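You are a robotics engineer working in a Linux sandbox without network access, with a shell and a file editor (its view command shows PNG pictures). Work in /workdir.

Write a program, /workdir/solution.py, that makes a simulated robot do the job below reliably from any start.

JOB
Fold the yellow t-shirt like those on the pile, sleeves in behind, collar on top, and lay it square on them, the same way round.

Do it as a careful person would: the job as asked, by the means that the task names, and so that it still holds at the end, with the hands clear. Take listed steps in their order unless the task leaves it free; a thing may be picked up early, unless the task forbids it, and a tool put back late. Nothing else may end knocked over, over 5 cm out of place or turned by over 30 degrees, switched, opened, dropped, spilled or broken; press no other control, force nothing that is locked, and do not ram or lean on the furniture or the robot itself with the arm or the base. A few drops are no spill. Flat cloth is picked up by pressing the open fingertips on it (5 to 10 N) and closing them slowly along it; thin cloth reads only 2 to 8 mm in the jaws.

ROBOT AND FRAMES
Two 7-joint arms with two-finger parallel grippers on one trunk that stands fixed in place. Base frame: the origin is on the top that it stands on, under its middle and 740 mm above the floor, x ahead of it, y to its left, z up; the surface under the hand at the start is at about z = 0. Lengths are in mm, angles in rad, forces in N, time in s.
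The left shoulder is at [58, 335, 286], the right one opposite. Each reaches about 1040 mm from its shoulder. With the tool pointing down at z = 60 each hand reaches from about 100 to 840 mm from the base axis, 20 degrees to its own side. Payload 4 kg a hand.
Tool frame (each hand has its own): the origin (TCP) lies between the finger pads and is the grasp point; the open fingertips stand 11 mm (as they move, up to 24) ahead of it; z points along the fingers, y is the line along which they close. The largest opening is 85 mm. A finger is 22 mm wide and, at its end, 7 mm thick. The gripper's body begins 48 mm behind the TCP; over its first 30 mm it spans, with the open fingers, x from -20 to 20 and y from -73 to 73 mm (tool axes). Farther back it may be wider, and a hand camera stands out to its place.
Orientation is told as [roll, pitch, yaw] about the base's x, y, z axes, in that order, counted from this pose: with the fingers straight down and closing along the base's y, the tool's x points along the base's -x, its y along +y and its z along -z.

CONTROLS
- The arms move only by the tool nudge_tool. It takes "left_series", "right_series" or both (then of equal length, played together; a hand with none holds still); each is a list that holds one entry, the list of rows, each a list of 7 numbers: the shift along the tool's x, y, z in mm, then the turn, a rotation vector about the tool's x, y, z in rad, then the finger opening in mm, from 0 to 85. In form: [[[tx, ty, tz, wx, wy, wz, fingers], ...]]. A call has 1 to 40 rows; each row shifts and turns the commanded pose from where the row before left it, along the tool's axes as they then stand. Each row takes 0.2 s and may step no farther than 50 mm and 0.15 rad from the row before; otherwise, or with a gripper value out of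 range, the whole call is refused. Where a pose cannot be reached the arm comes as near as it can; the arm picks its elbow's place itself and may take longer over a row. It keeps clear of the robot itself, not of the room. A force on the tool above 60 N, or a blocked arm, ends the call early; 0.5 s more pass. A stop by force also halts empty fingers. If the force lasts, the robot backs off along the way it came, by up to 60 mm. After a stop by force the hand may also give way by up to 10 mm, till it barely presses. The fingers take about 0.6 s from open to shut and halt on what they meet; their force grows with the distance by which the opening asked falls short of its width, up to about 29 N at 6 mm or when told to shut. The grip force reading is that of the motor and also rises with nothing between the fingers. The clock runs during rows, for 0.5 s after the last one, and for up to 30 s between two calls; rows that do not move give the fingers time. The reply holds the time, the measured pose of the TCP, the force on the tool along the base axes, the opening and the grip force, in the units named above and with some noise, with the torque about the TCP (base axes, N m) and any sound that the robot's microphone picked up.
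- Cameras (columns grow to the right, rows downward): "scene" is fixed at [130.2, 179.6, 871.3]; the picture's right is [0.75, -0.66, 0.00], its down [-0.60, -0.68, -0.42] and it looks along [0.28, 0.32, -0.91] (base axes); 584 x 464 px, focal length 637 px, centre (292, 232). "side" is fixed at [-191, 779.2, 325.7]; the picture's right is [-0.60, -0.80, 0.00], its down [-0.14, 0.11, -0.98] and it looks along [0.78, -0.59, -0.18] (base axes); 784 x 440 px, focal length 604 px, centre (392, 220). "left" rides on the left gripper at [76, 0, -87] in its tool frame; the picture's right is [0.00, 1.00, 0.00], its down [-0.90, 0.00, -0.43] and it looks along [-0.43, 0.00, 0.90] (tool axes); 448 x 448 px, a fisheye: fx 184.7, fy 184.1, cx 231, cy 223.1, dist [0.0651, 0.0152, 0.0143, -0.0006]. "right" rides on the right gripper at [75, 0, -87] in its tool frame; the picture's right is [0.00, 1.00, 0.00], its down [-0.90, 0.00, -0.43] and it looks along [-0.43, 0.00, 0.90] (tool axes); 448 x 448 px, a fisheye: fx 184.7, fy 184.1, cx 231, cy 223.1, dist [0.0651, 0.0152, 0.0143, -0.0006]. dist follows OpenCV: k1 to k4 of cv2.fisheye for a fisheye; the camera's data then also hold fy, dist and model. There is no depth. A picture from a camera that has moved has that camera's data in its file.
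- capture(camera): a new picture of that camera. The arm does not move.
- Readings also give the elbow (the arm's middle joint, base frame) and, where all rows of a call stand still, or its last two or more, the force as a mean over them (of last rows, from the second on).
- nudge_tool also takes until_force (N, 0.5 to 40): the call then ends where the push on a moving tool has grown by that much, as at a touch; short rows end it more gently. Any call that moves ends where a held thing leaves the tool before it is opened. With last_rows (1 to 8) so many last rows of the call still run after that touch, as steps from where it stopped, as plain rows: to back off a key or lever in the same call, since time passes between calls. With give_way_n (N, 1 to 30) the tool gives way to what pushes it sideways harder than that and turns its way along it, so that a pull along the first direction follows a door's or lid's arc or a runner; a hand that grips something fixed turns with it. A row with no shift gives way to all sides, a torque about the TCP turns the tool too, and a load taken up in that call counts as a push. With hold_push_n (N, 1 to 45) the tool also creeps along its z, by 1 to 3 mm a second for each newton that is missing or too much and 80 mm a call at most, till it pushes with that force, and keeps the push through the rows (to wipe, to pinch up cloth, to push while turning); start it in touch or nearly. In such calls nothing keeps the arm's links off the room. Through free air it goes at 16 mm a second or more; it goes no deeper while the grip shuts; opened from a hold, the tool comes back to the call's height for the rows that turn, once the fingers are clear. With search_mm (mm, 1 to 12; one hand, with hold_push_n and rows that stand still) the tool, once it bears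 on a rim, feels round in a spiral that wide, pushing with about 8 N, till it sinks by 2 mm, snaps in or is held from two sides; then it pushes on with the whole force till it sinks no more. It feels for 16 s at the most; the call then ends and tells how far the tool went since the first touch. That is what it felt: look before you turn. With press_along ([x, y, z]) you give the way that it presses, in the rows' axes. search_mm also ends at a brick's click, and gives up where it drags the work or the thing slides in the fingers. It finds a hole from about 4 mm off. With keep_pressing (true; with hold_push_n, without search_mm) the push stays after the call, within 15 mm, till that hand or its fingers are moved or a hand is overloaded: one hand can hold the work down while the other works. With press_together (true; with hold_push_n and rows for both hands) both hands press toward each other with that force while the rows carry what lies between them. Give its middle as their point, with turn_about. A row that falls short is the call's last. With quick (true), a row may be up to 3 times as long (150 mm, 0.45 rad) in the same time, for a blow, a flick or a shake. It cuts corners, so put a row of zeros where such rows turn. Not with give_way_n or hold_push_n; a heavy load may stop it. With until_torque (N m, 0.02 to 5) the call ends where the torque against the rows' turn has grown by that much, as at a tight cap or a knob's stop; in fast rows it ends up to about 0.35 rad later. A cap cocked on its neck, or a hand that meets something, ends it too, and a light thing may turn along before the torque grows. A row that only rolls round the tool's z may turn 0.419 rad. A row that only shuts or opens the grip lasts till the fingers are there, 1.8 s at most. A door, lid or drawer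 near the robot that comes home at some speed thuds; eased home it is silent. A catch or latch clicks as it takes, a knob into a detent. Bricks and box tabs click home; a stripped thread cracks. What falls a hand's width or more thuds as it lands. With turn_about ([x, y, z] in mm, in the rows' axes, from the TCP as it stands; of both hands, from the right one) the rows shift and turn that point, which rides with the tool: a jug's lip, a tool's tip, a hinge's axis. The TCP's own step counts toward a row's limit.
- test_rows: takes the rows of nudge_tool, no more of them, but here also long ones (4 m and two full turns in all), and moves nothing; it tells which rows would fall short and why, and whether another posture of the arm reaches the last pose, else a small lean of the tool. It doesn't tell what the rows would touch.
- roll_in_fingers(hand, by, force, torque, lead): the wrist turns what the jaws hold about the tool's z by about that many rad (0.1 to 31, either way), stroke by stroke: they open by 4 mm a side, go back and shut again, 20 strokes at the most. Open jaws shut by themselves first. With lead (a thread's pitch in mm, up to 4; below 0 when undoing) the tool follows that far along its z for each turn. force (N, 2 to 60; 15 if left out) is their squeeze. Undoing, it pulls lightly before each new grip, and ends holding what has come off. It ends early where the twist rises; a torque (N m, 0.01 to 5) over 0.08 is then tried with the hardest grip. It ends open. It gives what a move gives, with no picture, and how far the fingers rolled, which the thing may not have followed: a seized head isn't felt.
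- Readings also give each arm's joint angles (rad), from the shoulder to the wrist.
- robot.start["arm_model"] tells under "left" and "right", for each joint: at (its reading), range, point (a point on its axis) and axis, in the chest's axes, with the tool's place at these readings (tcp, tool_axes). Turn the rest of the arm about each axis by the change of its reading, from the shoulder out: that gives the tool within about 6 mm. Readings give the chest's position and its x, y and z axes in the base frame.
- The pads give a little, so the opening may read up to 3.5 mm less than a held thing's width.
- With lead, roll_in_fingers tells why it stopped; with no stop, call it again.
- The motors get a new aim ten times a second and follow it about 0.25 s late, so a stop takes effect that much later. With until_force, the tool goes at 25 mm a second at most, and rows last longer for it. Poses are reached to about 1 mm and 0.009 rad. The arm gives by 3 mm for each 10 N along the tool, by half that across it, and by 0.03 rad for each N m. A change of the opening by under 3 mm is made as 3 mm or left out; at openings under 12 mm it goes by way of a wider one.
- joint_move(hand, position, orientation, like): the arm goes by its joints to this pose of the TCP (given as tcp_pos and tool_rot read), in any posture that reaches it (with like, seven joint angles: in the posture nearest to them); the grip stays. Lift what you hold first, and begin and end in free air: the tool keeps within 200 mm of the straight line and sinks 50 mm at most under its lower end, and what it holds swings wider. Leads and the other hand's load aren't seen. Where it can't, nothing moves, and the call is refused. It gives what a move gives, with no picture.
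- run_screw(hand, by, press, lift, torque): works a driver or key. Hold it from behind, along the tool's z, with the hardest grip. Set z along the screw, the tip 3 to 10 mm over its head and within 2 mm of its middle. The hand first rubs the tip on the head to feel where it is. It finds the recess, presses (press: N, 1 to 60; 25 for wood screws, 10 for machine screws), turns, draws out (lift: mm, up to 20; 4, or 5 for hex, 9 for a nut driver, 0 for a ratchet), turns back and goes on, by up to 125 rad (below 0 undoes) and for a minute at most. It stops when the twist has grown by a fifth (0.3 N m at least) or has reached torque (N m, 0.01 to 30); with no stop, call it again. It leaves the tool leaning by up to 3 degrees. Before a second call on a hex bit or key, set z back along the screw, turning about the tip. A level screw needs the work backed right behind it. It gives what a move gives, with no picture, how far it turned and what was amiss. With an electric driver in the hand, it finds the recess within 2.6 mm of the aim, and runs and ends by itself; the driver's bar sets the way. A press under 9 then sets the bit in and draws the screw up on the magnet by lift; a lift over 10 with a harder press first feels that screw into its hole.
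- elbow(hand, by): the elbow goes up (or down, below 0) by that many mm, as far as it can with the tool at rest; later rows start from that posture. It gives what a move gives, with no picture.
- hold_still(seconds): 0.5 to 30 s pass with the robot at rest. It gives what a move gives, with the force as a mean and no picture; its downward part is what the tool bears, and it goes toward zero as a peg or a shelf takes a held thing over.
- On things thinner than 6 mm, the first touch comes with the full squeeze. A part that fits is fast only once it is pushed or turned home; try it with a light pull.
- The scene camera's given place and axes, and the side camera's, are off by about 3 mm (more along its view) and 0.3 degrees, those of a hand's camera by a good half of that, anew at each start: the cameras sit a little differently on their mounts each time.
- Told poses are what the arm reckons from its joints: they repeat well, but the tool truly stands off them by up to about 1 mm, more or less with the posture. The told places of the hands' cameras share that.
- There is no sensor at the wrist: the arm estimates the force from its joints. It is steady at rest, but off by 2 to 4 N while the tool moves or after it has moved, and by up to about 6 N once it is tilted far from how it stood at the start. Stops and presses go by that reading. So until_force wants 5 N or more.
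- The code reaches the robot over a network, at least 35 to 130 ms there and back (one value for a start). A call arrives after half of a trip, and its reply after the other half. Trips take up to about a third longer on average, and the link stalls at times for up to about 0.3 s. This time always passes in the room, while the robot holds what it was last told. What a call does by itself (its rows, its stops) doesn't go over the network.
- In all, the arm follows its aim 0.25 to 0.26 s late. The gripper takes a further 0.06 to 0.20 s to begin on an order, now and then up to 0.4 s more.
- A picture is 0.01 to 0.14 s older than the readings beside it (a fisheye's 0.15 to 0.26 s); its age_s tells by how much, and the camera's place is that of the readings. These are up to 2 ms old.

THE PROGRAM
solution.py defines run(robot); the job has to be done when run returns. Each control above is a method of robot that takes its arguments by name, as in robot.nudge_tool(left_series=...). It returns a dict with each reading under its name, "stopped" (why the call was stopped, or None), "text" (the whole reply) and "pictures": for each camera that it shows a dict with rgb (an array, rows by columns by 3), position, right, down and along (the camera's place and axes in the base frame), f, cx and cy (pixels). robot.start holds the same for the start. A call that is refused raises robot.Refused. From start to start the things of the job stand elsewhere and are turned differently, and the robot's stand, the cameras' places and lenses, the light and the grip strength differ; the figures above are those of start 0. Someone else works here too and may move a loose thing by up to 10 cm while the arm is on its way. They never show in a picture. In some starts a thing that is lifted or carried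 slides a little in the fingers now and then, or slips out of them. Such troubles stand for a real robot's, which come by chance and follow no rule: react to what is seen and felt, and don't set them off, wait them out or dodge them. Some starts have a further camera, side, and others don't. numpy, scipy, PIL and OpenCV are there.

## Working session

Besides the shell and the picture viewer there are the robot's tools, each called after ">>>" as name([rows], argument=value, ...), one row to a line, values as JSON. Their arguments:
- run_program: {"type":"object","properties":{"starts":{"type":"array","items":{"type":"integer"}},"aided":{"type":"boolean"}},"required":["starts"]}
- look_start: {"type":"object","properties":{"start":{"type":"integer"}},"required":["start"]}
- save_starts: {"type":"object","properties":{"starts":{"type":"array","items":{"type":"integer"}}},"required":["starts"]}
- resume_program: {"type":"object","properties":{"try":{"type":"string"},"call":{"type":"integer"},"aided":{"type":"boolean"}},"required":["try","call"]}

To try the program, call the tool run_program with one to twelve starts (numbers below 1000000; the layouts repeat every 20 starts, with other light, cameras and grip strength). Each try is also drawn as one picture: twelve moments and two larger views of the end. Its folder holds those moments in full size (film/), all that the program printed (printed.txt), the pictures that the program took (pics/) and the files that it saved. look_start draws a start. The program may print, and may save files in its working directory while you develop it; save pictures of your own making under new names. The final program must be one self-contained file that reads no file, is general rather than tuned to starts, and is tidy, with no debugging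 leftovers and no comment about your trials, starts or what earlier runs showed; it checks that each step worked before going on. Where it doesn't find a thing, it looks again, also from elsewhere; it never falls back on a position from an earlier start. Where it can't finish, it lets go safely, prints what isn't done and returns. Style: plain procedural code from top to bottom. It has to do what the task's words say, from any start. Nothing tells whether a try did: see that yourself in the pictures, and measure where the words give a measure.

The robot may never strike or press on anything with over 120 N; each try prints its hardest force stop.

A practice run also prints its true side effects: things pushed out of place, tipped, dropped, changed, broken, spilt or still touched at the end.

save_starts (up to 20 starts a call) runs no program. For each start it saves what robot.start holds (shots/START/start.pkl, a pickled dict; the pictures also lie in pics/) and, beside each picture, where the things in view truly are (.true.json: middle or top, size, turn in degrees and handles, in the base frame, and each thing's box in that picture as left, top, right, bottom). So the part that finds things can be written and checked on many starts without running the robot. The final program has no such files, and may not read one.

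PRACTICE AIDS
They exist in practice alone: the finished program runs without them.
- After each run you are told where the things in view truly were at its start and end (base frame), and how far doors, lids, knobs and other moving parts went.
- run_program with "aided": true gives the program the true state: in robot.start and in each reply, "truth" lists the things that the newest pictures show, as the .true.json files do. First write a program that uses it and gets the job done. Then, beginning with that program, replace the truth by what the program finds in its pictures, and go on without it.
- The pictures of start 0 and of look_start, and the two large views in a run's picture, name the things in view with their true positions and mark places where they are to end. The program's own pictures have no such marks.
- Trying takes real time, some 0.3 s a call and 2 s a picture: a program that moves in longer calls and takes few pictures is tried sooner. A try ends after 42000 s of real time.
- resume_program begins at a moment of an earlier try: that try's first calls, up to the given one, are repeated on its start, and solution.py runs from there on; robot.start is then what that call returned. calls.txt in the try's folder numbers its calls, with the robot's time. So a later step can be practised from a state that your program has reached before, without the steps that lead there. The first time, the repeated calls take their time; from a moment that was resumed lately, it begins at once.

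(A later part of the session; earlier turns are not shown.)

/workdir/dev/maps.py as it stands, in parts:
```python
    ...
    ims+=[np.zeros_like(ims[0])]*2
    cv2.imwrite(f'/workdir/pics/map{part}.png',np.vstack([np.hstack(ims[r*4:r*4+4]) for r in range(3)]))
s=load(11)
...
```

```bash
cd /workdir; ls runs/002_start11 runs/002_start11/*/; cat runs/002_start11/calls.txt | cut -c1-200; head -c 7000 runs/002_start11/printed.txt
```

```text
runs/002_start11:
calls.txt
film
film.png
pics
printed.txt
solution.py

runs/002_start11/film/:
00_0s.png
01_0s.png
02_5s.png
03_5s.png
04_5s.png
05_11s.png
06_11s.png
07_16s.png
08_16s.png
09_16s.png
10_17s.png
11_17s.png

runs/002_start11/pics/:
000_left.json
000_left.png
000_right.json
000_right.png
000_scene.json
000_scene.png
000_side.json
000_side.png
007_side.json
007_side.png
009_side.json
009_side.png
011_side.json
011_side.png
013_side.json
013_side.png
016_side.json
016_side.png
1 5.4 s nudge_tool
2 6.3 s nudge_tool
3 9.5 s nudge_tool
4 10.7 s nudge_tool
5 10.7 s capture
6 12.1 s nudge_tool
7 12.2 s capture
8 14.0 s nudge_tool
9 14.0 s capture
10 15.6 s nudge_tool
11 15.7 s capture
12 17.3 s nudge_tool
13 17.4 s capture
14 17.4 s test_rows
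[0.0] start stop=None pics=['scene', 'right', 'left', 'side']
    left p=[373.4, -47.6, 327.2] rot=[0.0, 0.0, 0.0] F=[0.0, 0.0, 0.0] w=85.1 gf=0.0
    right p=[455.4, -597.9, 242.4] rot=[0.002, 0.0, 0.0] F=[0.0, 0.0, 0.0] w=85.1 gf=0.1
     {'centre': [372.0, -219.0, 2.0], 'top_z': 9.0, 'own_corners': [[588.0, -150.0, 2.0], [369.0, 8.0, 4.0], [151.0, -167.0, 3.0], [490.0, -412.0, 3.0]], 'lies_open': 1.0, 'neck': [278.0, -349.0, 2.0]}
[{'name': 'yellow t-shirt', 'centre': [372.0, -219.0, 2.0], 'corners': [[588.0, -150.0, 2.0], [369.0, 8.0, 4.0], [151.0, -167.0, 3.0], [490.0, -412.0, 3.0]], 'top_z': 9.0, 'own_corners': [[588.0, -150.0, 2.0], [369.0, 8.0, 4.0], [151.0, -167.0, 3.0], [490.0, -412.0, 3.0]], 'lies_open': 1.0, 'neck': [278.0, -349.0, 2.0]}, {'name': 'folded blue t-shirt', 'centre': [199.0, 93.0, 30.0], 'size': [163.0, 178.0, 20.0], 'yaw': 129.0, 'tilt': 0, 'foot_top_z': [20.0, 40.0]}, {'name': 'folded green t-shirt', 'centre': [191.0, 89.0, 10.0], 'size': [163.0, 178.0, 20.0], 'yaw': 126.0, 'tilt': 0, 'foot_top_z': [-2.0, 22.0]}]
yaw 0.9447498043013653
[5.4] above real 4.6s stop=None pics=[]
    left p=[396.9, -41.9, 74.7] rot=[0.003, 0.0, 0.857] F=[-1.2, -0.6, -0.4] w=40.5 gf=0.0
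    right p=[271.8, -327.2, 82.4] rot=[0.003, 0.005, 0.785] F=[-0.1, -0.6, 0.0] w=40.1 gf=0.1
     {'centre': [372.0, -219.0, 2.0], 'top_z': 9.0, 'own_corners': [[588.0, -150.0, 2.0], [369.0, 8.0, 4.0], [151.0, -167.0, 3.0], [490.0, -412.0, 3.0]], 'lies_open': 1.0, 'neck': [278.0, -349.0, 2.0]}
time_s: 5.4
left_tcp_pos: [396.9, -41.9, 74.7]
left_tool_rot: [0.003, 0.0, 0.857]
left_ft_force: [-1.2, -0.6, -0.4]
left_wrist_torque: [-0.03, -0.13, -0.05]
left_grip_width: 40.5
left_grip_force: 0.0
left_joint angles: [0.955, 0.721, 0.197, 1.627, -0.18, 0.815, 1.602]
left_elbow: [225.0, 106.0, 600.9]
right_tcp_pos: [271.8, -327.2, 82.4]
right_tool_rot: [0.003, 0.005, 0.785]
right_ft_force: [-0.1, -0.6, 0.0]
right_wrist_torque: [0.01, -0.06, -0.01]
right_grip_width: 40.1
right_grip_force: 0.1
right_joint angles: [-0.545, 0.365, -0.689, 2.527, 0.616, 0.403, -3.046]
right_elbow: [181.1, -411.9, 679.9]
right hand out of reach, approached as far as the arm can: row 10 (row 10: joint 4, 7 at its end (1 is at the shoulder); short by 35.0 mm and 0.07 rad)
left joints allow a turn about the tool's z of: [2.443, -5.411]
right joints allow a turn about the tool's z of: [0.349, -6.283]
chest position: [-0.0, 0.0, 285.6]
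chest axes: [[1.0, 0.0, 0.0], [0.0, 1.0, 0.0], [0.0, 0.0, 1.0]]
[6.3] touch real 1.2s stop=None pics=[]
    left p=[397.5, -42.0, 75.3] rot=[0.002, 0.0, 0.857] F=[-1.3, -0.7, -0.2] w=40.5 gf=0.0
    right p=[271.3, -324.4, 80.4] rot=[0.005, 0.005, 0.794] F=[0.0, -0.9, 0.3] w=40.1 gf=0.1
     {'centre': [372.0, -219.0, 2.0], 'top_z': 9.0, 'own_corners': [[588.0, -150.0, 2.0], [369.0, 8.0, 4.0], [151.0, -167.0, 3.0], [490.0, -412.0, 3.0]], 'lies_open': 1.0, 'neck': [278.0, -349.0, 2.0]}
time_s: 6.3
left_tcp_pos: [397.5, -42.0, 75.3]
left_tool_rot: [0.002, 0.0, 0.857]
left_ft_force: [-1.3, -0.7, -0.2]
left_wrist_torque: [-0.04, -0.12, -0.06]
left_grip_width: 40.5
left_grip_force: 0.0
left_joint angles: [0.955, 0.719, 0.197, 1.627, -0.18, 0.815, 1.604]
left_elbow: [225.1, 105.9, 602.0]
right_tcp_pos: [271.3, -324.4, 80.4]
right_tool_rot: [0.005, 0.005, 0.794]
right_ft_force: [0.0, -0.9, 0.3]
right_wrist_torque: [0.19, -0.16, -0.02]
right_grip_width: 40.1
right_grip_force: 0.1
right_joint angles: [-0.518, 0.37, -0.674, 2.531, 0.63, 0.393, -3.065]
right_elbow: [186.1, -409.1, 679.9]
right hand out of reach, approached as far as the arm can: row 2 (row 2: joint 4, 7 at its end (1 is at the shoulder); short by 6.0 mm and 0.017 rad)
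right joints allow a turn about the tool's z of: [0.349, -6.283]
chest position: [-0.0, 0.0, 285.6]
chest axes: [[1.0, 0.0, 0.0], [0.0, 1.0, 0.0], [0.0, 0.0, 1.0]]
[9.5] touch real 12.7s stop=stopped in row 13 (left hand): the force on the tool changed by as much as was asked; the commanded pose now lies on the row's line, as far along as the tool got pics=[]
    left p=[399.7, -42.3, 25.1] rot=[-0.002, -0.002, 0.929] F=[-2.4, -2.1, 2.1] w=40.9 gf=0.2
    right p=[271.5, -324.4, 80.5] rot=[0.004, 0.005, 0.794] F=[-0.1, -1.0, 0.3] w=40.1 gf=0.2
     {'centre': [372.0, -219.0, 2.0], 'top_z': 9.0, 'own_corners': [[588.0, -150.0, 2.0], [370.0, 7.0, 4.0], [151.0, -167.0, 3.0], [490.0, -412.0, 3.0]], 'lies_open': 1.0, 'neck': [278.0, -349.0, 2.0]}
time_s: 9.5
left_tcp_pos: [399.7, -42.3, 25.1]
left_tool_rot: [-0.002, -0.002, 0.929]
left_ft_force: [-2.4, -2.1, 2.1]
left_wrist_torque: [0.17, -0.31, -0.06]
left_grip_width: 40.9
left_grip_force: 0.2
left_joint angles: [0.946, 0.808, 0.185, 1.653, -0.206, 0.698, 1.555]
left_elbow: [243.0, 86.0, 575.9]
right_tcp_pos: [271.5, -324.4, 80.5]
right_tool_rot: [0.004, 0.005, 0.794]
right_ft_force: [-0.1, -1.0, 0.3]
right_wrist_torque: [0.21, -0.17, -0.02]
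right_grip_width: 40.1
right_grip_force: 0.2
right_joint angles: [-0.518, 0.37, -0.674, 2.531, 0.63, 0.393, -3.065]
right_elbow: [185.0, -409.0, 679.9]
left joints allow a turn about the tool's z of: [2.443, -5.411]
chest position: [-0.0, 0.0, 285.6]
chest axes: [[1.0, 0.0, 0.0], [0.0, 1.0, 0.0], [0.0, 0.0, 1.0]]
stopped in row 13 (left hand): the force on the tool changed by as much as was asked; the commanded pose now lies on the row's line, as far along as the tool got
[10.7] pinch stop=None pics=[]
    left p=[399.9, -42.4, 24.7] rot=[-0.003, -0.001, 0.937] F=[-1.3, 0.4, 6.7] w=40.9 gf=0.7
    right p=[272.9, -324.2, 76.1] rot=[0.004, 0.005, 0.792] F=[-0.1, -1.0, 0.5] w=40.1 gf=0.1
     {'centre': [372.0, -219.0, 2.0], 'top_z': 9.0, 'own_corners': [[588.0, -150.0, 2.0], [370.0, 6.0, 5.0], [151.0, -167.0, 3.0], [490.0, -412.0, 3.0]], 'lies_open': 1.0, 'neck': [278.0, -349.0, 2.0]}
time_s: 10.7
left_tcp_pos: [399.9, -42.4, 24.7]
left_tool_rot: [-0.003, -0.001, 0.937]
left_ft_force: [-1.3, 0.4, 6.7]
left_mean force: [-2.08, 0.35, 5.54]
left_wrist_torque: [-0.15, -0.15, -0.06]
left_grip_width: 40.9
left_grip_force: 0.7
left_joint angles: [0.946, 0.808, 0.187, 1.655, -0.208, 0.695, 1.548]
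left_elbow: [243.0, 86.0, 575.9]
right_tcp_pos: [272.9, -324.2, 76.1]
right_tool_rot: [0.004, 0.005, 0.792]
right_ft_force: [-0.1, -1.0, 0.5]
right_mean force: [0.34, -0.82, 0.37]
right_wrist_torque: [0.17, -0.18, 0.0]
right_grip_width: 40.1
right_grip_force: 0.1
right_joint angles: [-0.48, 0.382, -0.63, 2.534, 0.649, 0.372, -3.081]
right_elbow: [193.0, -406.9, 677.9]
right hand out of reach, approached as far as the arm can: row 3 (row 3: joint 4, 7 at its end (1 is at the shoulder); short by 0.0 mm and 0.0 rad)
left joints allow a turn about the tool's z of: [2.443, -5.411]
right joints allow a turn about the tool's z of: [0.0, -6.283]
chest position: [-0.0, 0.0, 285.6]
chest axes: [[1.0, 0.0, 0.0001], [0.0, 1.0, 0.0], [-0.0001, 0.0, 1.0]] 11.968758344650269
[12.1] lift real 11.4s stop=None pics=[]
    left p=[399.3, -42.0, 30.1] rot=[-0.002, -0.002, 0.935] F=[-1.2, -2.2, -2.7] w=0.0 gf=19.6
    ri
```

View /workdir/runs/002_start11/film.png

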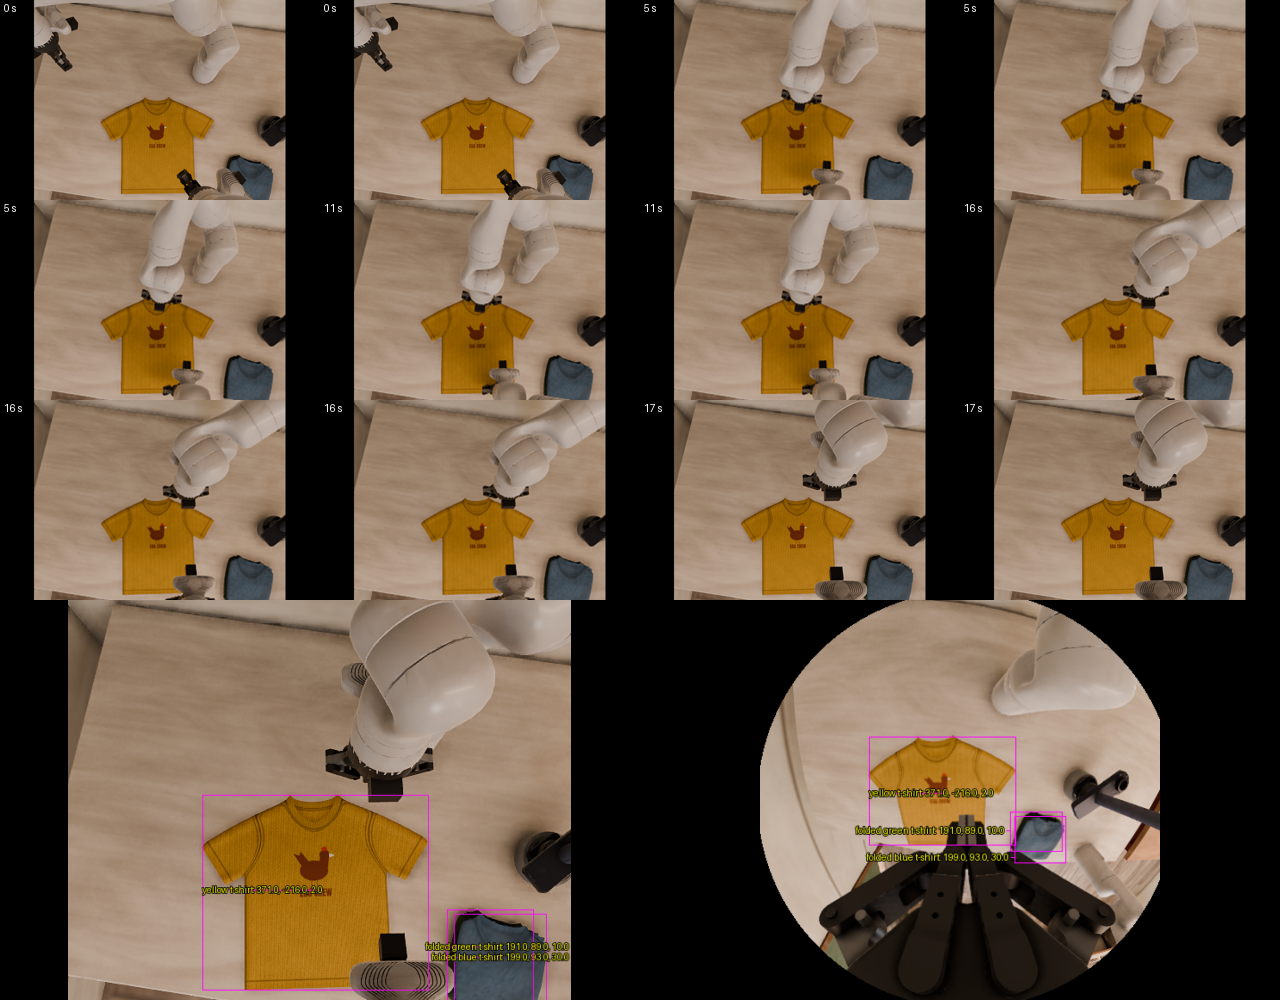

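```bash
cd /workdir; cat > dev/lib1.py <<'E'
import time
import numpy as np
import cv2
from scipy.spatial.transform import Rotation as Rot

DOWN = np.diag([-1.0, 1.0, -1.0])
UP = np.array([0.0, 0.0, 1.0])
TIP = 24.0
HANDS = ('left', 'right')
BASE = {'left': np.array([60.0, 330.0, 286.0]), 'right': np.array([60.0, -330.0, 286.0])}
S = {'grip': {'left': 85.0, 'right': 85.0}}

def wrap(a):
    return (a + np.pi) % (2 * np.pi) - np.pi

def unit(v):
    v = np.asarray(v, float)
    return v / np.linalg.norm(v)

def heading(v):
    return np.arctan2(v[1], v[0])

def rot_of(rpy):
    return Rot.from_euler('xyz', rpy).as_matrix() @ DOWN

def rpy_of(R):
    return Rot.from_matrix(R @ DOWN).as_euler('xyz')

def turn(axis, a):
    return Rot.from_rotvec(unit(axis) * a).as_matrix()

def note(r, tag=''):
    S['r'] = r
    out = f"[{r['time_s']:.1f}] {tag} stop={r['stopped']}"
    for h in HANDS:
        p, R = pose(h)
        out += f"\n    {h} tip={np.round(p,1).tolist()} rot={r[h+'_tool_rot']} F={r[h+'_ft_force']} w={r[h+'_grip_width']} gf={r[h+'_grip_force']} q={np.round(r[h+'_joint angles'],2).tolist()}"
    for l in r['text'].split('\n'):
        if not l.startswith(('left_', 'right_', 'chest', 'time_s')) and 'joints allow' not in l: out += '\n    !! ' + l
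    print(out)
    for t in r.get('truth', []):
        if 'yellow' in t['name']: print('    ', {k: v for k, v in t.items() if k not in ('box', 'name')})
    return r

def pose(h):
    r = S['r']
    R = rot_of(r[h + '_tool_rot'])
    return np.array(r[h + '_tcp_pos'], float) + TIP * R[:, 2], R

def rows_between(p, R, way):
    rows = []
    p = p - TIP * R[:, 2]
    for q, Q, g in way:
        q = q - TIP * Q[:, 2]
        rows.append([*(R.T @ (q - p)), *Rot.from_matrix(R.T @ Q).as_rotvec(), g])
        p, R = q, Q
    return [[float(x) for x in r] for r in rows]

def play(robot, ways, tag='', **kw):
    n = max(len(w) for w in ways.values())
    ways = {h: w + [w[-1]] * (n - len(w)) for h, w in ways.items()}
    for k in range(0, n, 40):
        args = {h + '_series': [rows_between(*pose(h), w[k:k + 40])] for h, w in ways.items()}
        t = time.time()
        r = robot.nudge_tool(**args, **kw)
        note(r, tag + f' real {time.time()-t:.1f}s')
    for h, w in ways.items(): S['grip'][h] = w[-1][2]
    return r

def split(R):
    """R = lean @ Rz(yaw) @ DOWN; returns lean (rotation vector) and yaw"""
    z = R[:, 2]
    ax = np.cross(-UP, z); s = np.linalg.norm(ax)
    lean = ax / s * np.arctan2(s, -z[2]) if s > 1e-9 else np.zeros(3)
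    M = Rot.from_rotvec(-lean).as_matrix() @ R @ DOWN
    return lean, np.arctan2(M[1, 0], M[0, 0])

def join(lean, yaw):
    return Rot.from_rotvec(lean).as_matrix() @ rot_of([0, 0, yaw])

def azimuth(h, p, R):
    return heading(p - 334 * R[:, 2] - BASE[h])

def twist(h, p, R):
    return wrap(split(R)[1] - azimuth(h, p, R) - np.pi)

def free_way(h, q, Q, g, n=None, step=45):
    p, R = pose(h)
    l0, y0 = split(R); l1, y1 = split(Q)
    j7 = S['r'][h + '_joint angles'][6] * (-1 if h == 'left' else 1)
    t0 = j7 + wrap(twist(h, p, R) - j7)
    dy = twist(h, q, Q) - t0 + wrap(azimuth(h, q, Q) - azimuth(h, p, R))
    if n is None:
        n = max(1, int(np.ceil(max(np.linalg.norm(q - p) / step, (abs(dy) + np.linalg.norm(l1 - l0)) / 0.14))))
    return [(p + (q - p) * k / n, join(l0 + (l1 - l0) * k / n, y0 + dy * k / n), g) for k in range(1, n + 1)]

def fly(robot, tag='', step=42, **goals):
    n = max(len(free_way(h, np.array(q, float), Q, g, step=step)) for h, (q, Q, g) in goals.items())
    return play(robot, {h: free_way(h, np.array(q, float), Q, g, n) for h, (q, Q, g) in goals.items()}, tag)

def line(p, R, q, Q, g, n):
    w = Rot.from_matrix(R.T @ Q).as_rotvec()
    return [(p + (q - p) * k / n, R @ Rot.from_rotvec(w * k / n).as_matrix(), g) for k in range(1, n + 1)]

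def through(robot, tag, step, kw={}, **keys):
    """keys: hand -> list of (tip, R, grip)"""
    cur = {h: pose(h) for h in keys}
    ways = {h: [] for h in keys}
    for i in range(len(next(iter(keys.values())))):
        n = 1
        for h in keys:
            q, Q, g = keys[h][i]; p, R = cur[h]
            n = max(n, int(np.ceil(max(np.linalg.norm(q - p) / step, Rot.from_matrix(R.T @ Q).magnitude() / 0.14))))
        for h in keys:
            q, Q, g = keys[h][i]
            ways[h] += line(*cur[h], np.array(q, float), Q, g, n)
            cur[h] = (np.array(q, float), Q)
    return play(robot, ways, tag, **kw)

def grasp_rot(h, p, closing, lean_to=None, lean=0.0):
    opts = [rot_of([0, 0, heading(closing) - np.pi / 2 + k * np.pi]) for k in (0, 1)]
    if lean:
        opts = [turn(np.cross(-UP, lean_to), lean) @ R for R in opts]
    return min(opts, key=lambda R: abs(twist(h, p, R)))

def pinch(robot, opens, push=7, n=8, tag='pinch'):
    ser = {h + '_series': [[[0, 0, 0, 0, 0, 0, float(g)] for g in [o] * 3 + list(np.linspace(o, 0, n + 1)[1:]) + [0]]] for h, o in opens.items()}
    t = time.time()
    r = robot.nudge_tool(**ser, hold_push_n=push)
    for h in opens: S['grip'][h] = 0
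    return note(r, tag + f' real {time.time()-t:.1f}s')

def snap(robot, *cams):
    return {c: robot.capture(camera=c)['pictures'][c] for c in cams}

def things(r):
    return {x['name']: x for x in r['truth']}

def frame_of(T):
    c = np.array(T['centre'], float); c[2] = 0
    u = np.array(T['neck'], float) - c; u[2] = 0; u = unit(u)
    v = np.array([u[1], -u[0], 0])
    return c, u, v
E
cat > dev/e2.py <<'E'
def run(robot):
    note(robot.start, 'start')
    c, u, v = frame_of(things(robot.start)['yellow t-shirt'])
    P = lambda x, y, z: c + x * v + y * u + z * UP
    pl, pr = P(100, -168, 0), P(-100, -172, 0)
    Rl = grasp_rot('left', pl, v); Rr = grasp_rot('right', pr, u)
    fly(robot, 'above', left=(pl + 150 * UP, Rl, 40), right=(pr + 150 * UP, Rr, 40))
    through(robot, 'down', 40, left=[(pl + 8 * UP, Rl, 40)], right=[(pr + 8 * UP, Rr, 40)])
    snap(robot, 'left', 'right')
    pinch(robot, dict(left=40, right=40))
    snap(robot, 'left', 'right', 'side', 'scene')
    through(robot, 'lift', 20, left=[(pl + 60 * UP + 10 * u, Rl, 0)], right=[(pr + 60 * UP + 10 * u, Rr, 0)])
    snap(robot, 'left', 'right', 'side', 'scene')
    through(robot, 'lift', 30, left=[(pl + 200 * UP + 80 * u, Rl, 0)], right=[(pr + 200 * UP + 80 * u, Rr, 0)])
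    snap(robot, 'left', 'right', 'side', 'scene')
    through(robot, 'lift', 30, left=[(pl + 400 * UP + 40 * u, Rl, 0)], right=[(pr + 400 * UP + 40 * u, Rr, 0)])
    snap(robot, 'left', 'right', 'side', 'scene')
E
cat dev/lib1.py dev/e2.py > solution.py
```

```text
(no output)
```

>>> run_program(starts=[11], aided=true)

```text
start 11: the program ran to its end; ended at 20 s after 24 calls; force stops 0; side effects: hen tee is still touched; picture: runs/003_start11/film.png
truly, at the start (base frame, mm): yellow t-shirt middle [372.0, -219.0, 2.0], its own corners (two of the hem, then the upper outer ends) [[588.0, -150.0, 2.0], [369.0, 8.0, 4.0], [151.0, -167.0, 3.0], [490.0, -412.0, 3.0]], the middle of its top edge [278.0, -349.0, 2.0], 100% lying open; folded blue t-shirt middle [199.0, 93.0, 30.0], turned 129.0 degrees; folded green t-shirt middle [191.0, 89.0, 10.0], turned 126.0 degrees
truly, at the end (base frame, mm): yellow t-shirt middle [432.0, -113.0, 244.0], its own corners (two of the hem, then the upper outer ends) [[547.0, -178.0, 408.0], [369.0, -39.0, 386.0], [338.0, -8.0, 148.0], [574.0, -177.0, 128.0]], the middle of its top edge [426.0, -102.0, 84.0], 16% lying open

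[13.9] pinch real 101.1s stop=None
    left tip=[391.4, -26.7, 2.5] rot=[-0.005, 0.0, 0.943] F=[-0.1, 0.6, 6.4] w=5.5 gf=4.3 q=[0.92, 0.78, 0.16, 1.72, -0.18, 0.65, 1.53]
    right tip=[554.5, -138.4, 2.4] rot=[-0.002, 0.005, 2.512] F=[-0.6, 0.2, 6.4] w=3.6 gf=4.0 q=[0.22, 0.87, -0.26, 1.54, 0.29, 0.77, -1.23]
     {'centre': [383.0, -210.0, 3.0], 'corners': [[384.0, -4.0, 2.0], [160.0, -156.0, 3.0], [326.0, -381.0, 3.0], [575.0, -161.0, 1.0]], 'top_z': 19.0, 'own_corners': [[574.0, -146.0, 10.0], [384.0, -4.0, 2.0], [161.0, -168.0, 3.0], [510.0, -397.0, 2.0]], 'lies_open': 1.0, 'neck': [295.0, -344.0, 2.0]}
[15.5] lift real 14.6s stop=None
    left tip=[382.2, -30.8, 55.8] rot=[-0.002, 0.0, 0.94] F=[-1.1, 0.4, -1.6] w=5.1 gf=2.7 q=[0.95, 0.68, 0.17, 1.7, -0.15, 0.78, 1.49]
    right tip=[547.5, -146.7, 57.1] rot=[-0.003, -0.005, 2.512] F=[-1.4, 0.8, -0.5] w=3.6 gf=3.8 q=[0.18, 0.76, -0.29, 1.54, 0.25, 0.87, -1.18]
     {'centre': [381.0, -209.0, 12.0], 'corners': [[381.0, -13.0, 52.0], [159.0, -156.0, 2.0], [328.0, -379.0, 3.0], [524.0, -387.0, 3.0]], 'top_z': 74.0, 'own_corners': [[566.0, -155.0, 65.0], [382.0, -14.0, 42.0], [161.0, -168.0, 1.0], [512.0, -391.0, 3.0]], 'lies_open': 0.97, 'neck': [296.0, -343.0, 2.0]}
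[17.8] lift real 19.7s stop=None
    left tip=[343.3, -88.8, 200.1] rot=[0.003, 0.0, 0.95] F=[0.6, -0.6, -0.9] w=5.1 gf=2.8 q=[1.09, 0.53, 0.19, 1.42, -0.1, 1.2, 1.3]
    right tip=[507.7, -202.7, 200.1] rot=[0.002, -0.002, 2.52] F=[-0.2, 0.8, -0.1] w=3.6 gf=3.1 q=[0.06, 0.47, -0.33, 1.55, 0.16, 1.15, -1.04]
     {'centre': [377.0, -198.0, 68.0], 'corners': [[526.0, -211.0, 208.0], [255.0, -85.0, 39.0], [185.0, -113.0, 1.0], [519.0, -352.0, 2.0]], 'top_z': 217.0, 'own_corners': [[526.0, -211.0, 208.0], [346.0, -74.0, 183.0], [185.0, -113.0, 1.0], [519.0, -352.0, 2.0]], 'lies_open': 0.66, 'neck': [306.0, -296.0, 2.0]}
[20.1] lift real 16.4s stop=None
    left tip=[366.5, -56.7, 399.9] rot=[-0.002, 0.003, 0.942] F=[-0.6, -1.5, -2.7] w=5.1 gf=2.9 q=[1.0, 0.46, 0.21, 0.89, -0.1, 1.8, 1.36]
    right tip=[528.4, -169.2, 400.7] rot=[0.0, 0.007, 2.513] F=[0.2, 0.8, -0.3] w=3.6 gf=3.6 q=[0.17, 0.48, -0.34, 0.87, 0.17, 1.8, -1.06]
     {'centre': [432.0, -114.0, 244.0], 'corners': [[580.0, -154.0, 143.0], [350.0, -11.0, 155.0], [297.0, -44.0, 139.0], [544.0, -207.0, 122.0]], 'top_z': 418.0, 'own_corners': [[547.0, -178.0, 409.0], [369.0, -40.0, 385.0], [350.0, -12.0, 147.0], [576.0, -162.0, 130.0]], 'lies_open': 0.16, 'neck': [422.0, -108.0, 85.0]}
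```

```bash
cd /workdir; cat > dev/mont.py <<'E'
import sys, glob, cv2, numpy as np, os
# usage: mont.py run out cams from to [width]
run,out,cams=sys.argv[1:4]; lo=int(sys.argv[4]) if len(sys.argv)>4 else 1; hi=int(sys.argv[5]) if len(sys.argv)>5 else 9999
H=int(sys.argv[6]) if len(sys.argv)>6 else 400
d=glob.glob(f'/workdir/runs/{run}*')[0]
fs=[f for f in sorted(glob.glob(d+'/pics/*.png')) if lo<=int(os.path.basename(f).split('_')[0])<=hi and os.path.basename(f)[:-4].split('_')[1] in cams.split(',')]
rows=[[]];w=0
for f in fs:
    im=cv2.imread(f); im=cv2.resize(im,(int(im.shape[1]*H/im.shape[0]),H),interpolation=cv2.INTER_AREA)
    cv2.putText(im,os.path.basename(f)[:-4],(5,20),0,0.6,(0,0,255),2)
    if w+im.shape[1]>2000: rows.append([]); w=0
    rows[-1].append(im); w+=im.shape[1]
rows=[np.hstack(r) for r in rows]; W=max(r.shape[1] for r in rows)
cv2.imwrite('/workdir/pics/'+out,np.vstack([np.pad(r,((0,0),(0,W-r.shape[1]),(0,0))) for r in rows]))
print(len(fs))
E
python3 dev/mont.py 003 a.png left,right,side,scene 1 99 380; head -20 runs/003_start11/printed.txt | cut -c1-200
```

```text
18
[0.0] start stop=None
    left tip=[373.4, -47.6, 303.2] rot=[0.0, 0.0, 0.0] F=[0.0, 0.0, 0.0] w=85.1 gf=0.0 q=[0.89, 0.44, 0.02, 1.23, -0.01, 1.47, 2.27]
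    right tip=[455.4, -597.9, 218.4] rot=[0.002, 0.0, 0.0] F=[0.0, 0.0, 0.0] w=85.1 gf=0.1 q=[-0.37, 0.46, 0.35, 1.49, -0.17, 1.22, -2.4]
     {'centre': [372.0, -219.0, 2.0], 'corners': [[588.0, -150.0, 2.0], [369.0, 8.0, 4.0], [151.0, -167.0, 3.0], [490.0, -412.0, 3.0]], 'top_z': 9.0, 'own_corners': [[588.0, -150.0, 2.0], [369.0, 8.0,
[4.2] above real 3.5s stop=None
    left tip=[389.2, -24.1, 150.3] rot=[0.003, -0.002, 0.949] F=[-1.5, -1.5, -0.1] w=40.5 gf=0.0 q=[0.96, 0.54, 0.22, 1.58, -0.13, 1.04, 1.49]
    right tip=[553.8, -138.1, 149.3] rot=[0.003, -0.002, 2.518] F=[-0.3, -0.4, -0.5] w=40.1 gf=0.1 q=[0.19, 0.66, -0.31, 1.39, 0.21, 1.12, -1.16]
     {'centre': [372.0, -219.0, 2.0], 'corners': [[588.0, -150.0, 2.0], [369.0, 8.0, 4.0], [151.0, -167.0, 3.0], [490.0, -412.0, 3.0]], 'top_z': 9.0, 'own_corners': [[588.0, -150.0, 2.0], [369.0, 8.0,
[5.6] down real 2.5s stop=None
    left tip=[390.2, -25.1, 8.0] rot=[0.0, -0.002, 0.939] F=[-1.3, 0.1, -0.9] w=40.5 gf=0.0 q=[0.93, 0.77, 0.17, 1.72, -0.18, 0.67, 1.54]
    right tip=[555.2, -138.0, 9.0] rot=[-0.007, 0.005, 2.513] F=[0.1, 0.5, -0.2] w=40.1 gf=0.0 q=[0.21, 0.86, -0.27, 1.54, 0.29, 0.78, -1.23]
     {'centre': [372.0, -219.0, 2.0], 'corners': [[588.0, -150.0, 2.0], [369.0, 8.0, 4.0], [151.0, -167.0, 3.0], [490.0, -412.0, 3.0]], 'top_z': 9.0, 'own_corners': [[588.0, -150.0, 2.0], [369.0, 8.0,
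[13.9] pinch real 101.1s stop=None
    left tip=[391.4, -26.7, 2.5] rot=[-0.005, 0.0, 0.943] F=[-0.1, 0.6, 6.4] w=5.5 gf=4.3 q=[0.92, 0.78, 0.16, 1.72, -0.18, 0.65, 1.53]
    right tip=[554.5, -138.4, 2.4] rot=[-0.002, 0.005, 2.512] F=[-0.6, 0.2, 6.4] w=3.6 gf=4.0 q=[0.22, 0.87, -0.26, 1.54, 0.29, 0.77, -1.23]
     {'centre': [383.0, -210.0, 3.0], 'corners': [[384.0, -4.0, 2.0], [160.0, -156.0, 3.0], [326.0, -381.0, 3.0], [575.0, -161.0, 1.0]], 'top_z': 19.0, 'own_corners': [[574.0, -146.0, 10.0], [384.0, -
[15.5] lift real 14.6s stop=None
    left tip=[382.2, -30.8, 55.8] rot=[-0.002, 0.0, 0.94] F=[-1.1, 0.4, -1.6] w=5.1 gf=2.7 q=[0.95, 0.68, 0.17, 1.7, -0.15, 0.78, 1.49]
    right tip=[547.5, -146.7, 57.1] rot=[-0.003, -0.005, 2.512] F=[-1.4, 0.8, -0.5] w=3.6 gf=3.8 q=[0.18, 0.76, -0.29, 1.54, 0.25, 0.87, -1.18]
     {'centre': [381.0, -209.0, 12.0], 'corners': [[381.0, -13.0, 52.0], [159.0, -156.0, 2.0], [328.0, -379.0, 3.0], [524.0, -387.0, 3.0]], 'top_z': 74.0, 'own_corners': [[566.0, -155.0, 65.0], [382.0
```

View /workdir/pics/a.png

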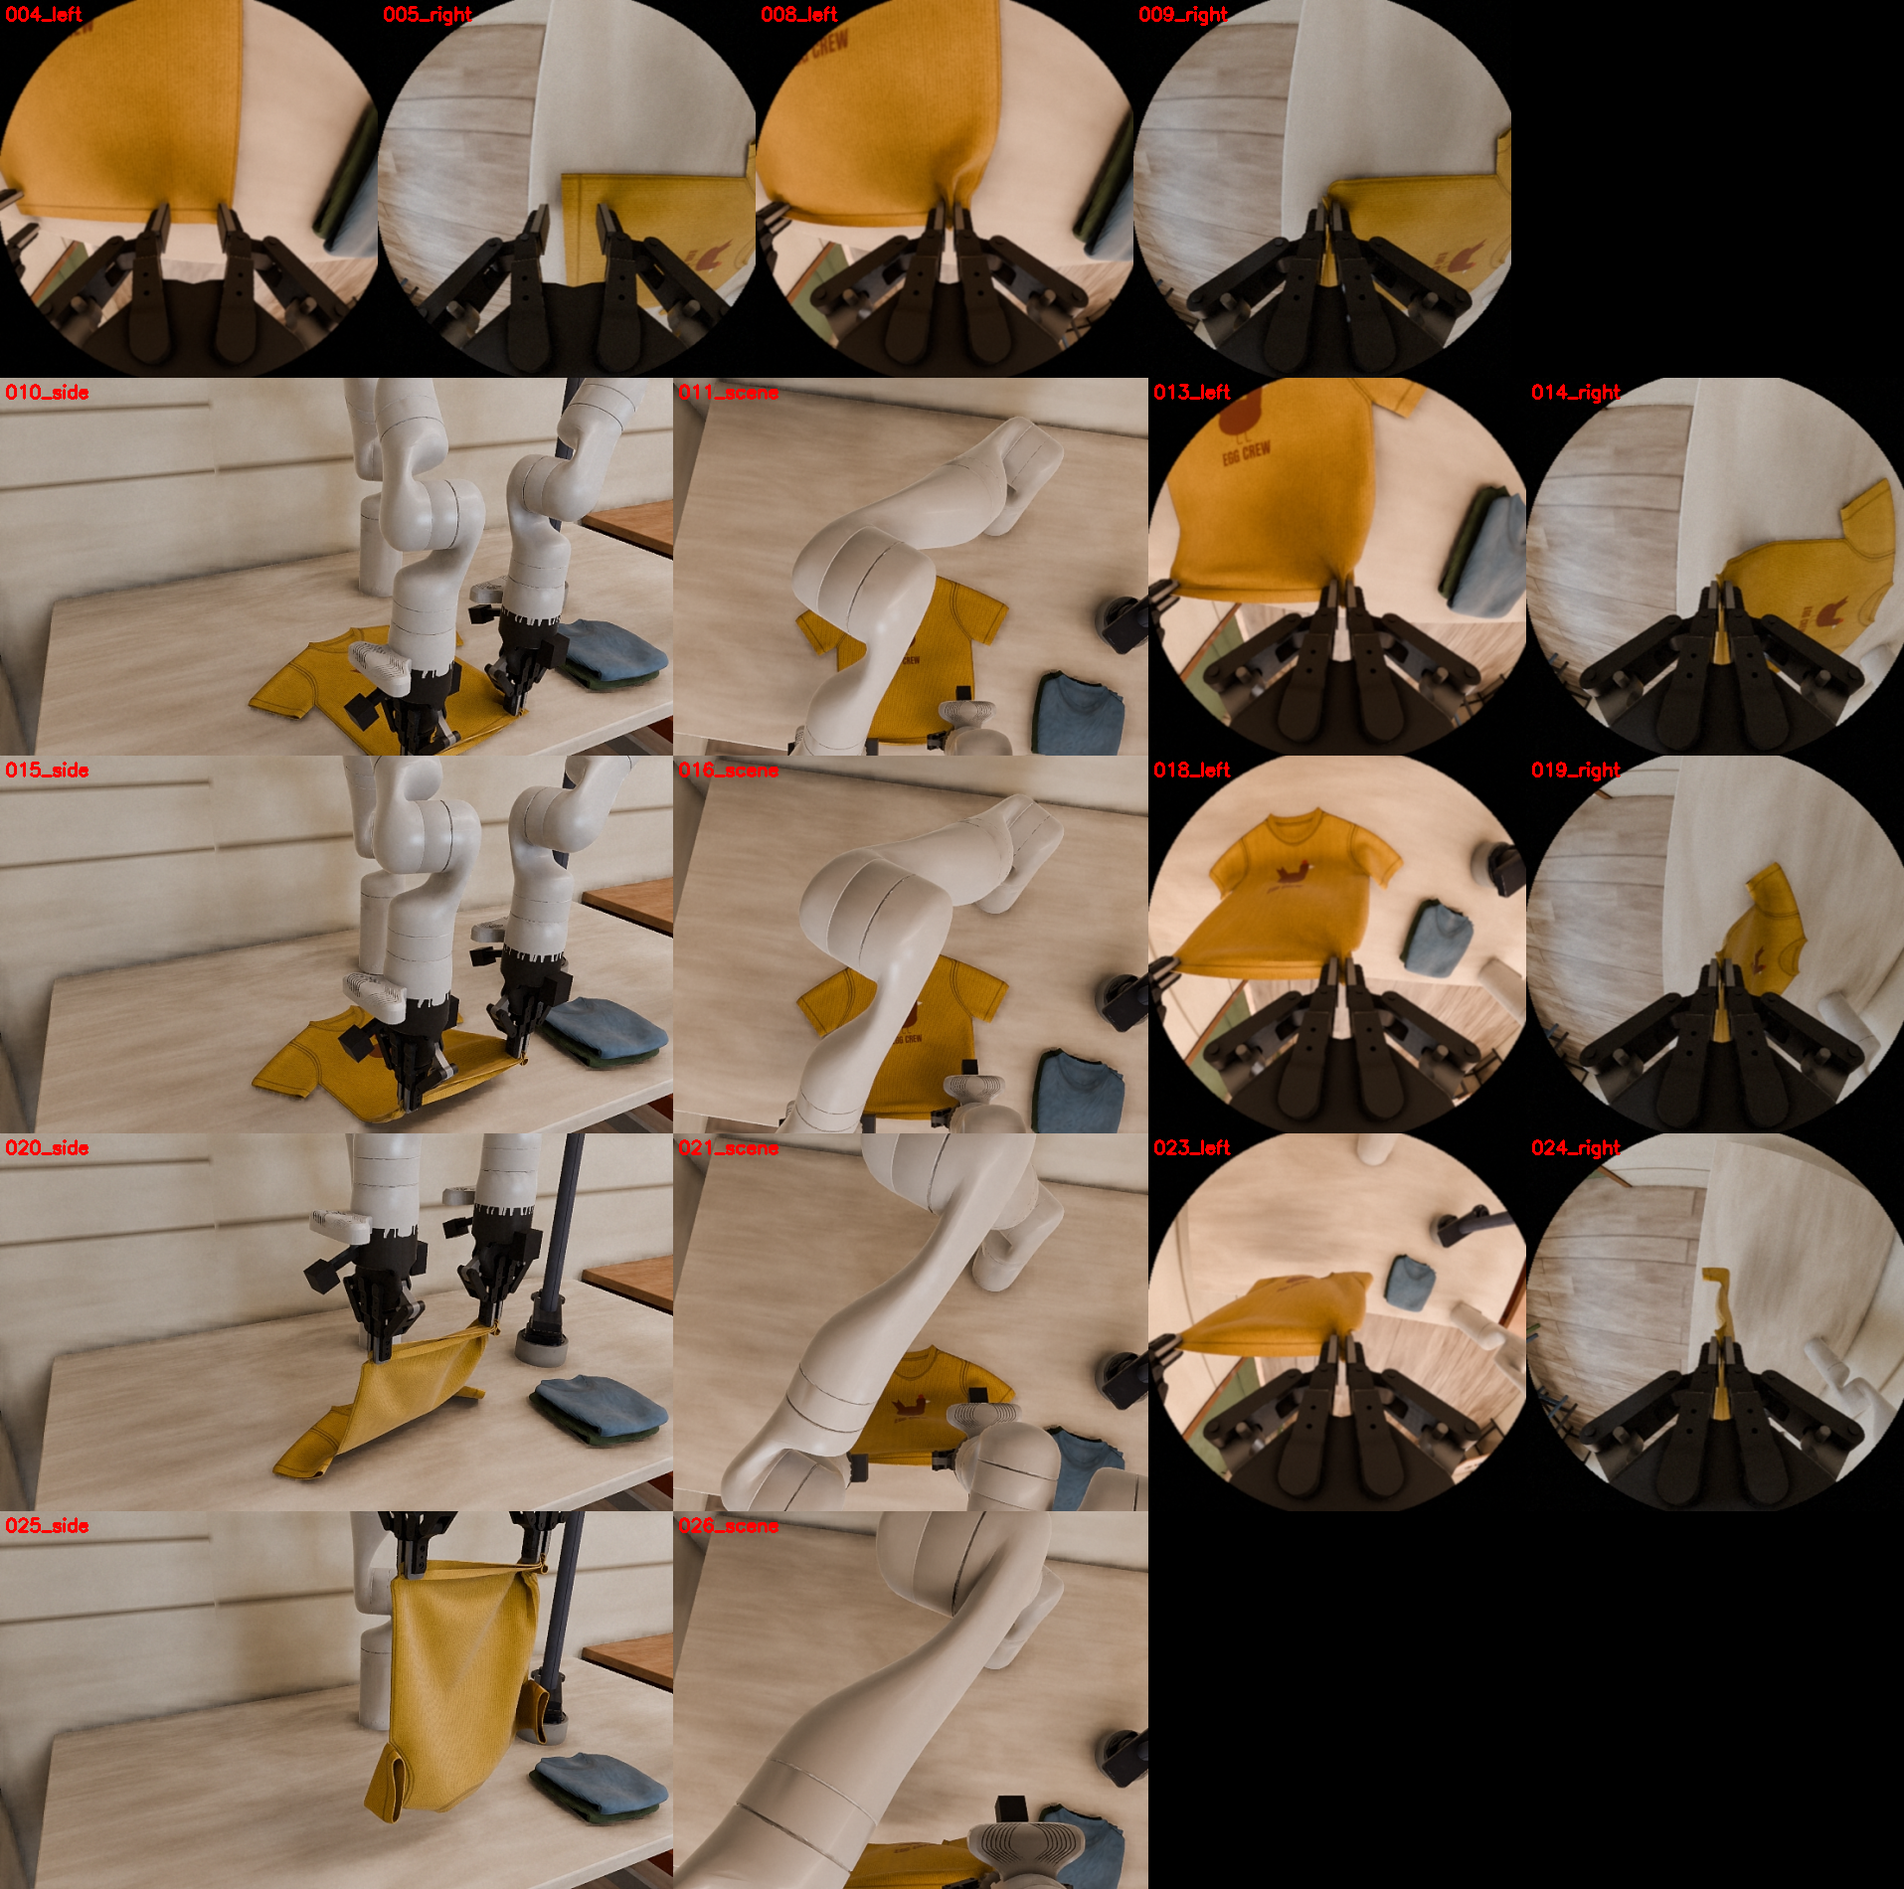

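```bash
cd /workdir; python3 - <<'E'
import cv2,numpy as np
d='runs/003_start11/pics/'
a=cv2.imread(d+'025_side.png')[20:400,380:720]; b=cv2.imread(d+'020_side.png')[130:440,290:630]; 
a=cv2.resize(a,None,fx=2.6,fy=2.6,interpolation=cv2.INTER_CUBIC); b=cv2.resize(b,None,fx=2.6,fy=2.6,interpolation=cv2.INTER_CUBIC)
b=np.pad(b,((0,a.shape[0]-b.shape[0]),(0,0),(0,0)))
cv2.imwrite('pics/a.png',np.hstack([a,b]))
E
```

```text
(no output)
```

View /workdir/pics/a.png

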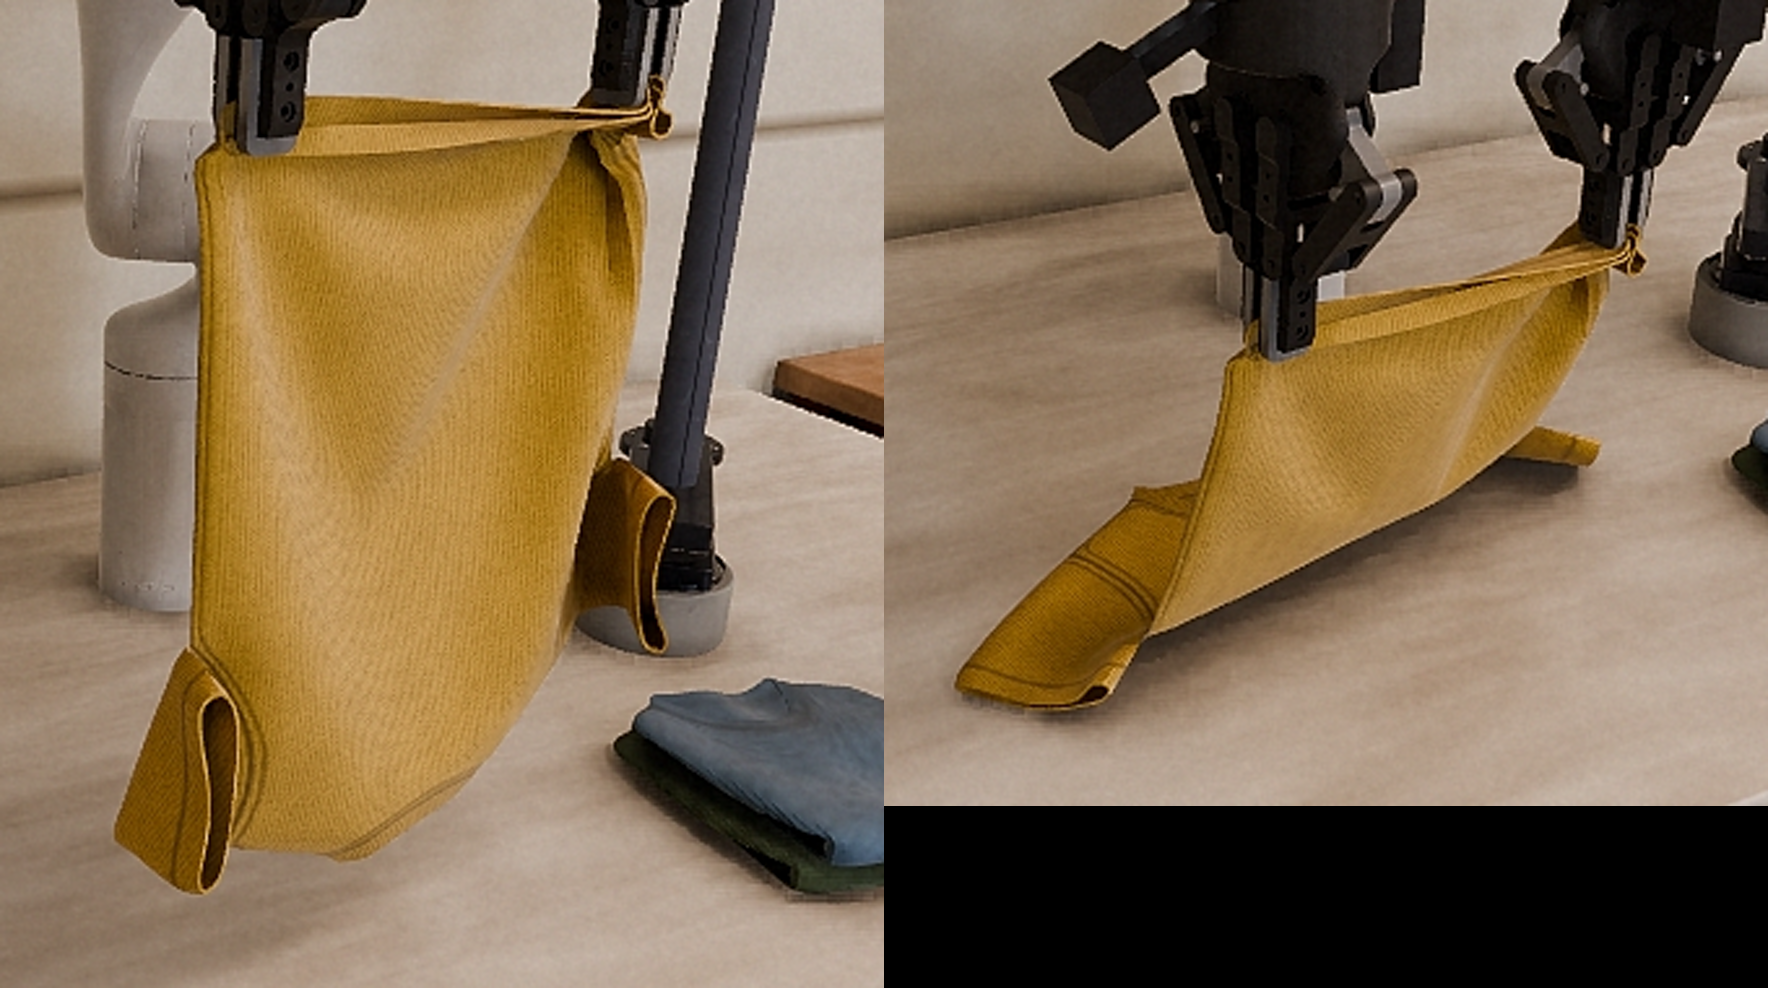

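```bash
cd /workdir; cat > dev/e3.py <<'E'
def slide_test(robot, c, u, v, near):
    R = grasp_rot(near, c, v)
    p = c + 10 * u
    fly(robot, 'above', **{near: (p + 120 * UP, R, 85)})
    through(robot, 'down', 40, **{near: [(p - 5 * UP, R, 85)]})
    rows = [[0, 0, 0, 0, 0, 0, 85]] * 3
    note(robot.nudge_tool(**{near + '_series': [rows]}, hold_push_n=5), 'press')
    p, R = pose(near)
    way = line(p, R, p + 60 * v * -1, R, 85, 8)
    play(robot, {near: way}, 'slide', hold_push_n=5)
    snap(robot, 'scene', 'side', near)
    p, R = pose(near)
    way = line(p, R, p + 50 * u, turn(UP, 0.5) @ R, 85, 10)
    play(robot, {near: way}, 'turn', hold_push_n=5)
    snap(robot, 'scene', 'side', near)
    p, R = pose(near)
    through(robot, 'up', 45, **{near: [(p + 250 * UP, R, 85)]})
    snap(robot, 'scene', 'side', near)

def flip_test(robot, c, u, v, near, far):
    s = np.sign(-c @ v)
    P = lambda x, y, z=0: c + x * v + y * u + z * UP
    pts = [P(s * 81, 135), P(s * 81, -166)]
    if np.linalg.norm(pts[0] - BASE[near]) > np.linalg.norm(pts[1] - BASE[near]): pts = pts[::-1]
    pt = {near: pts[0], far: pts[1]}
    R = {h: grasp_rot(h, pt[h], v) for h in HANDS}
    g = 36
    fly(robot, 'above', **{h: (pt[h] + 120 * UP, R[h], g) for h in HANDS})
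    through(robot, 'down', 40, **{h: [(pt[h] + 6 * UP, R[h], g)] for h in HANDS})
    pinch(robot, dict(left=g, right=g), n=3)
    mid = (pts[0] + pts[1]) / 2
    t0 = -s * v
    sg = 1 if near == 'left' else -1
    a = np.array([0.707, 0.707 * sg, 0]); b = np.array([0.707, -0.707 * sg, 0])
    t1 = unit(b + 0.35 * a)
    th = wrap(heading(t1) - heading(t0))
    end = 560 * a + 220 * b
    def key(m, z, ang, lean):
        Z = turn(UP, ang); t = Z @ t0
        return {h: (m + Z @ (pt[h] - mid) + z * UP, turn(np.cross(UP, t), lean) @ Z @ R[h], 0) for h in HANDS}
    def go(tag, step, *ks):
        through(robot, tag, step, **{h: [k[h] for k in ks] for h in HANDS})
        snap(robot, 'scene', 'side', 'left', 'right')
    go('lift', 30, key(mid + 10 * t0, 60, 0, 0), key(mid + 30 * t0, 200, 0, 0))
    go('hang', 30, key(mid + 30 * t0, 320, 0, 0), key(end - 300 * t1, 320, th, 0))
    go('lay', 25, key(end - 270 * t1, 280, th, 0), key(end - 130 * t1, 130, th, 0.2))
    go('lay', 25, key(end - 40 * t1, 40, th, 0.7), key(end, 15, th, 0.78))
    ks = {}
    for h in HANDS:
        p, Q = pose(h)
        ks[h] = [(p, Q, 20), (p - 30 * Q[:, 2], Q, 20), (p - 60 * Q[:, 2] + 60 * UP, Q, 20)]
    through(robot, 'release', 30, **ks)
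    snap(robot, 'scene', 'side', 'left', 'right')
    ks = {}
    for h in HANDS:
        p, Q = pose(h)
        ks[h] = [(p + 150 * UP - 150 * t1, join(np.zeros(3), split(Q)[1]), 85)]
    through(robot, 'away', 45, **ks)
    snap(robot, 'scene', 'side', 'left', 'right')

def run(robot):
    print('wall', time.time())
    note(robot.start, 'start')
    c, u, v = frame_of(things(robot.start)['yellow t-shirt'])
    near, far = ('left', 'right') if c[1] > 0 else ('right', 'left')
    if abs(c[1] + 274) < 5: slide_test(robot, c, u, v, near)
    else: flip_test(robot, c, u, v, near, far)
    print('wall', time.time())
E
cat dev/lib1.py dev/e3.py > solution.py
```

```text
(no output)
```

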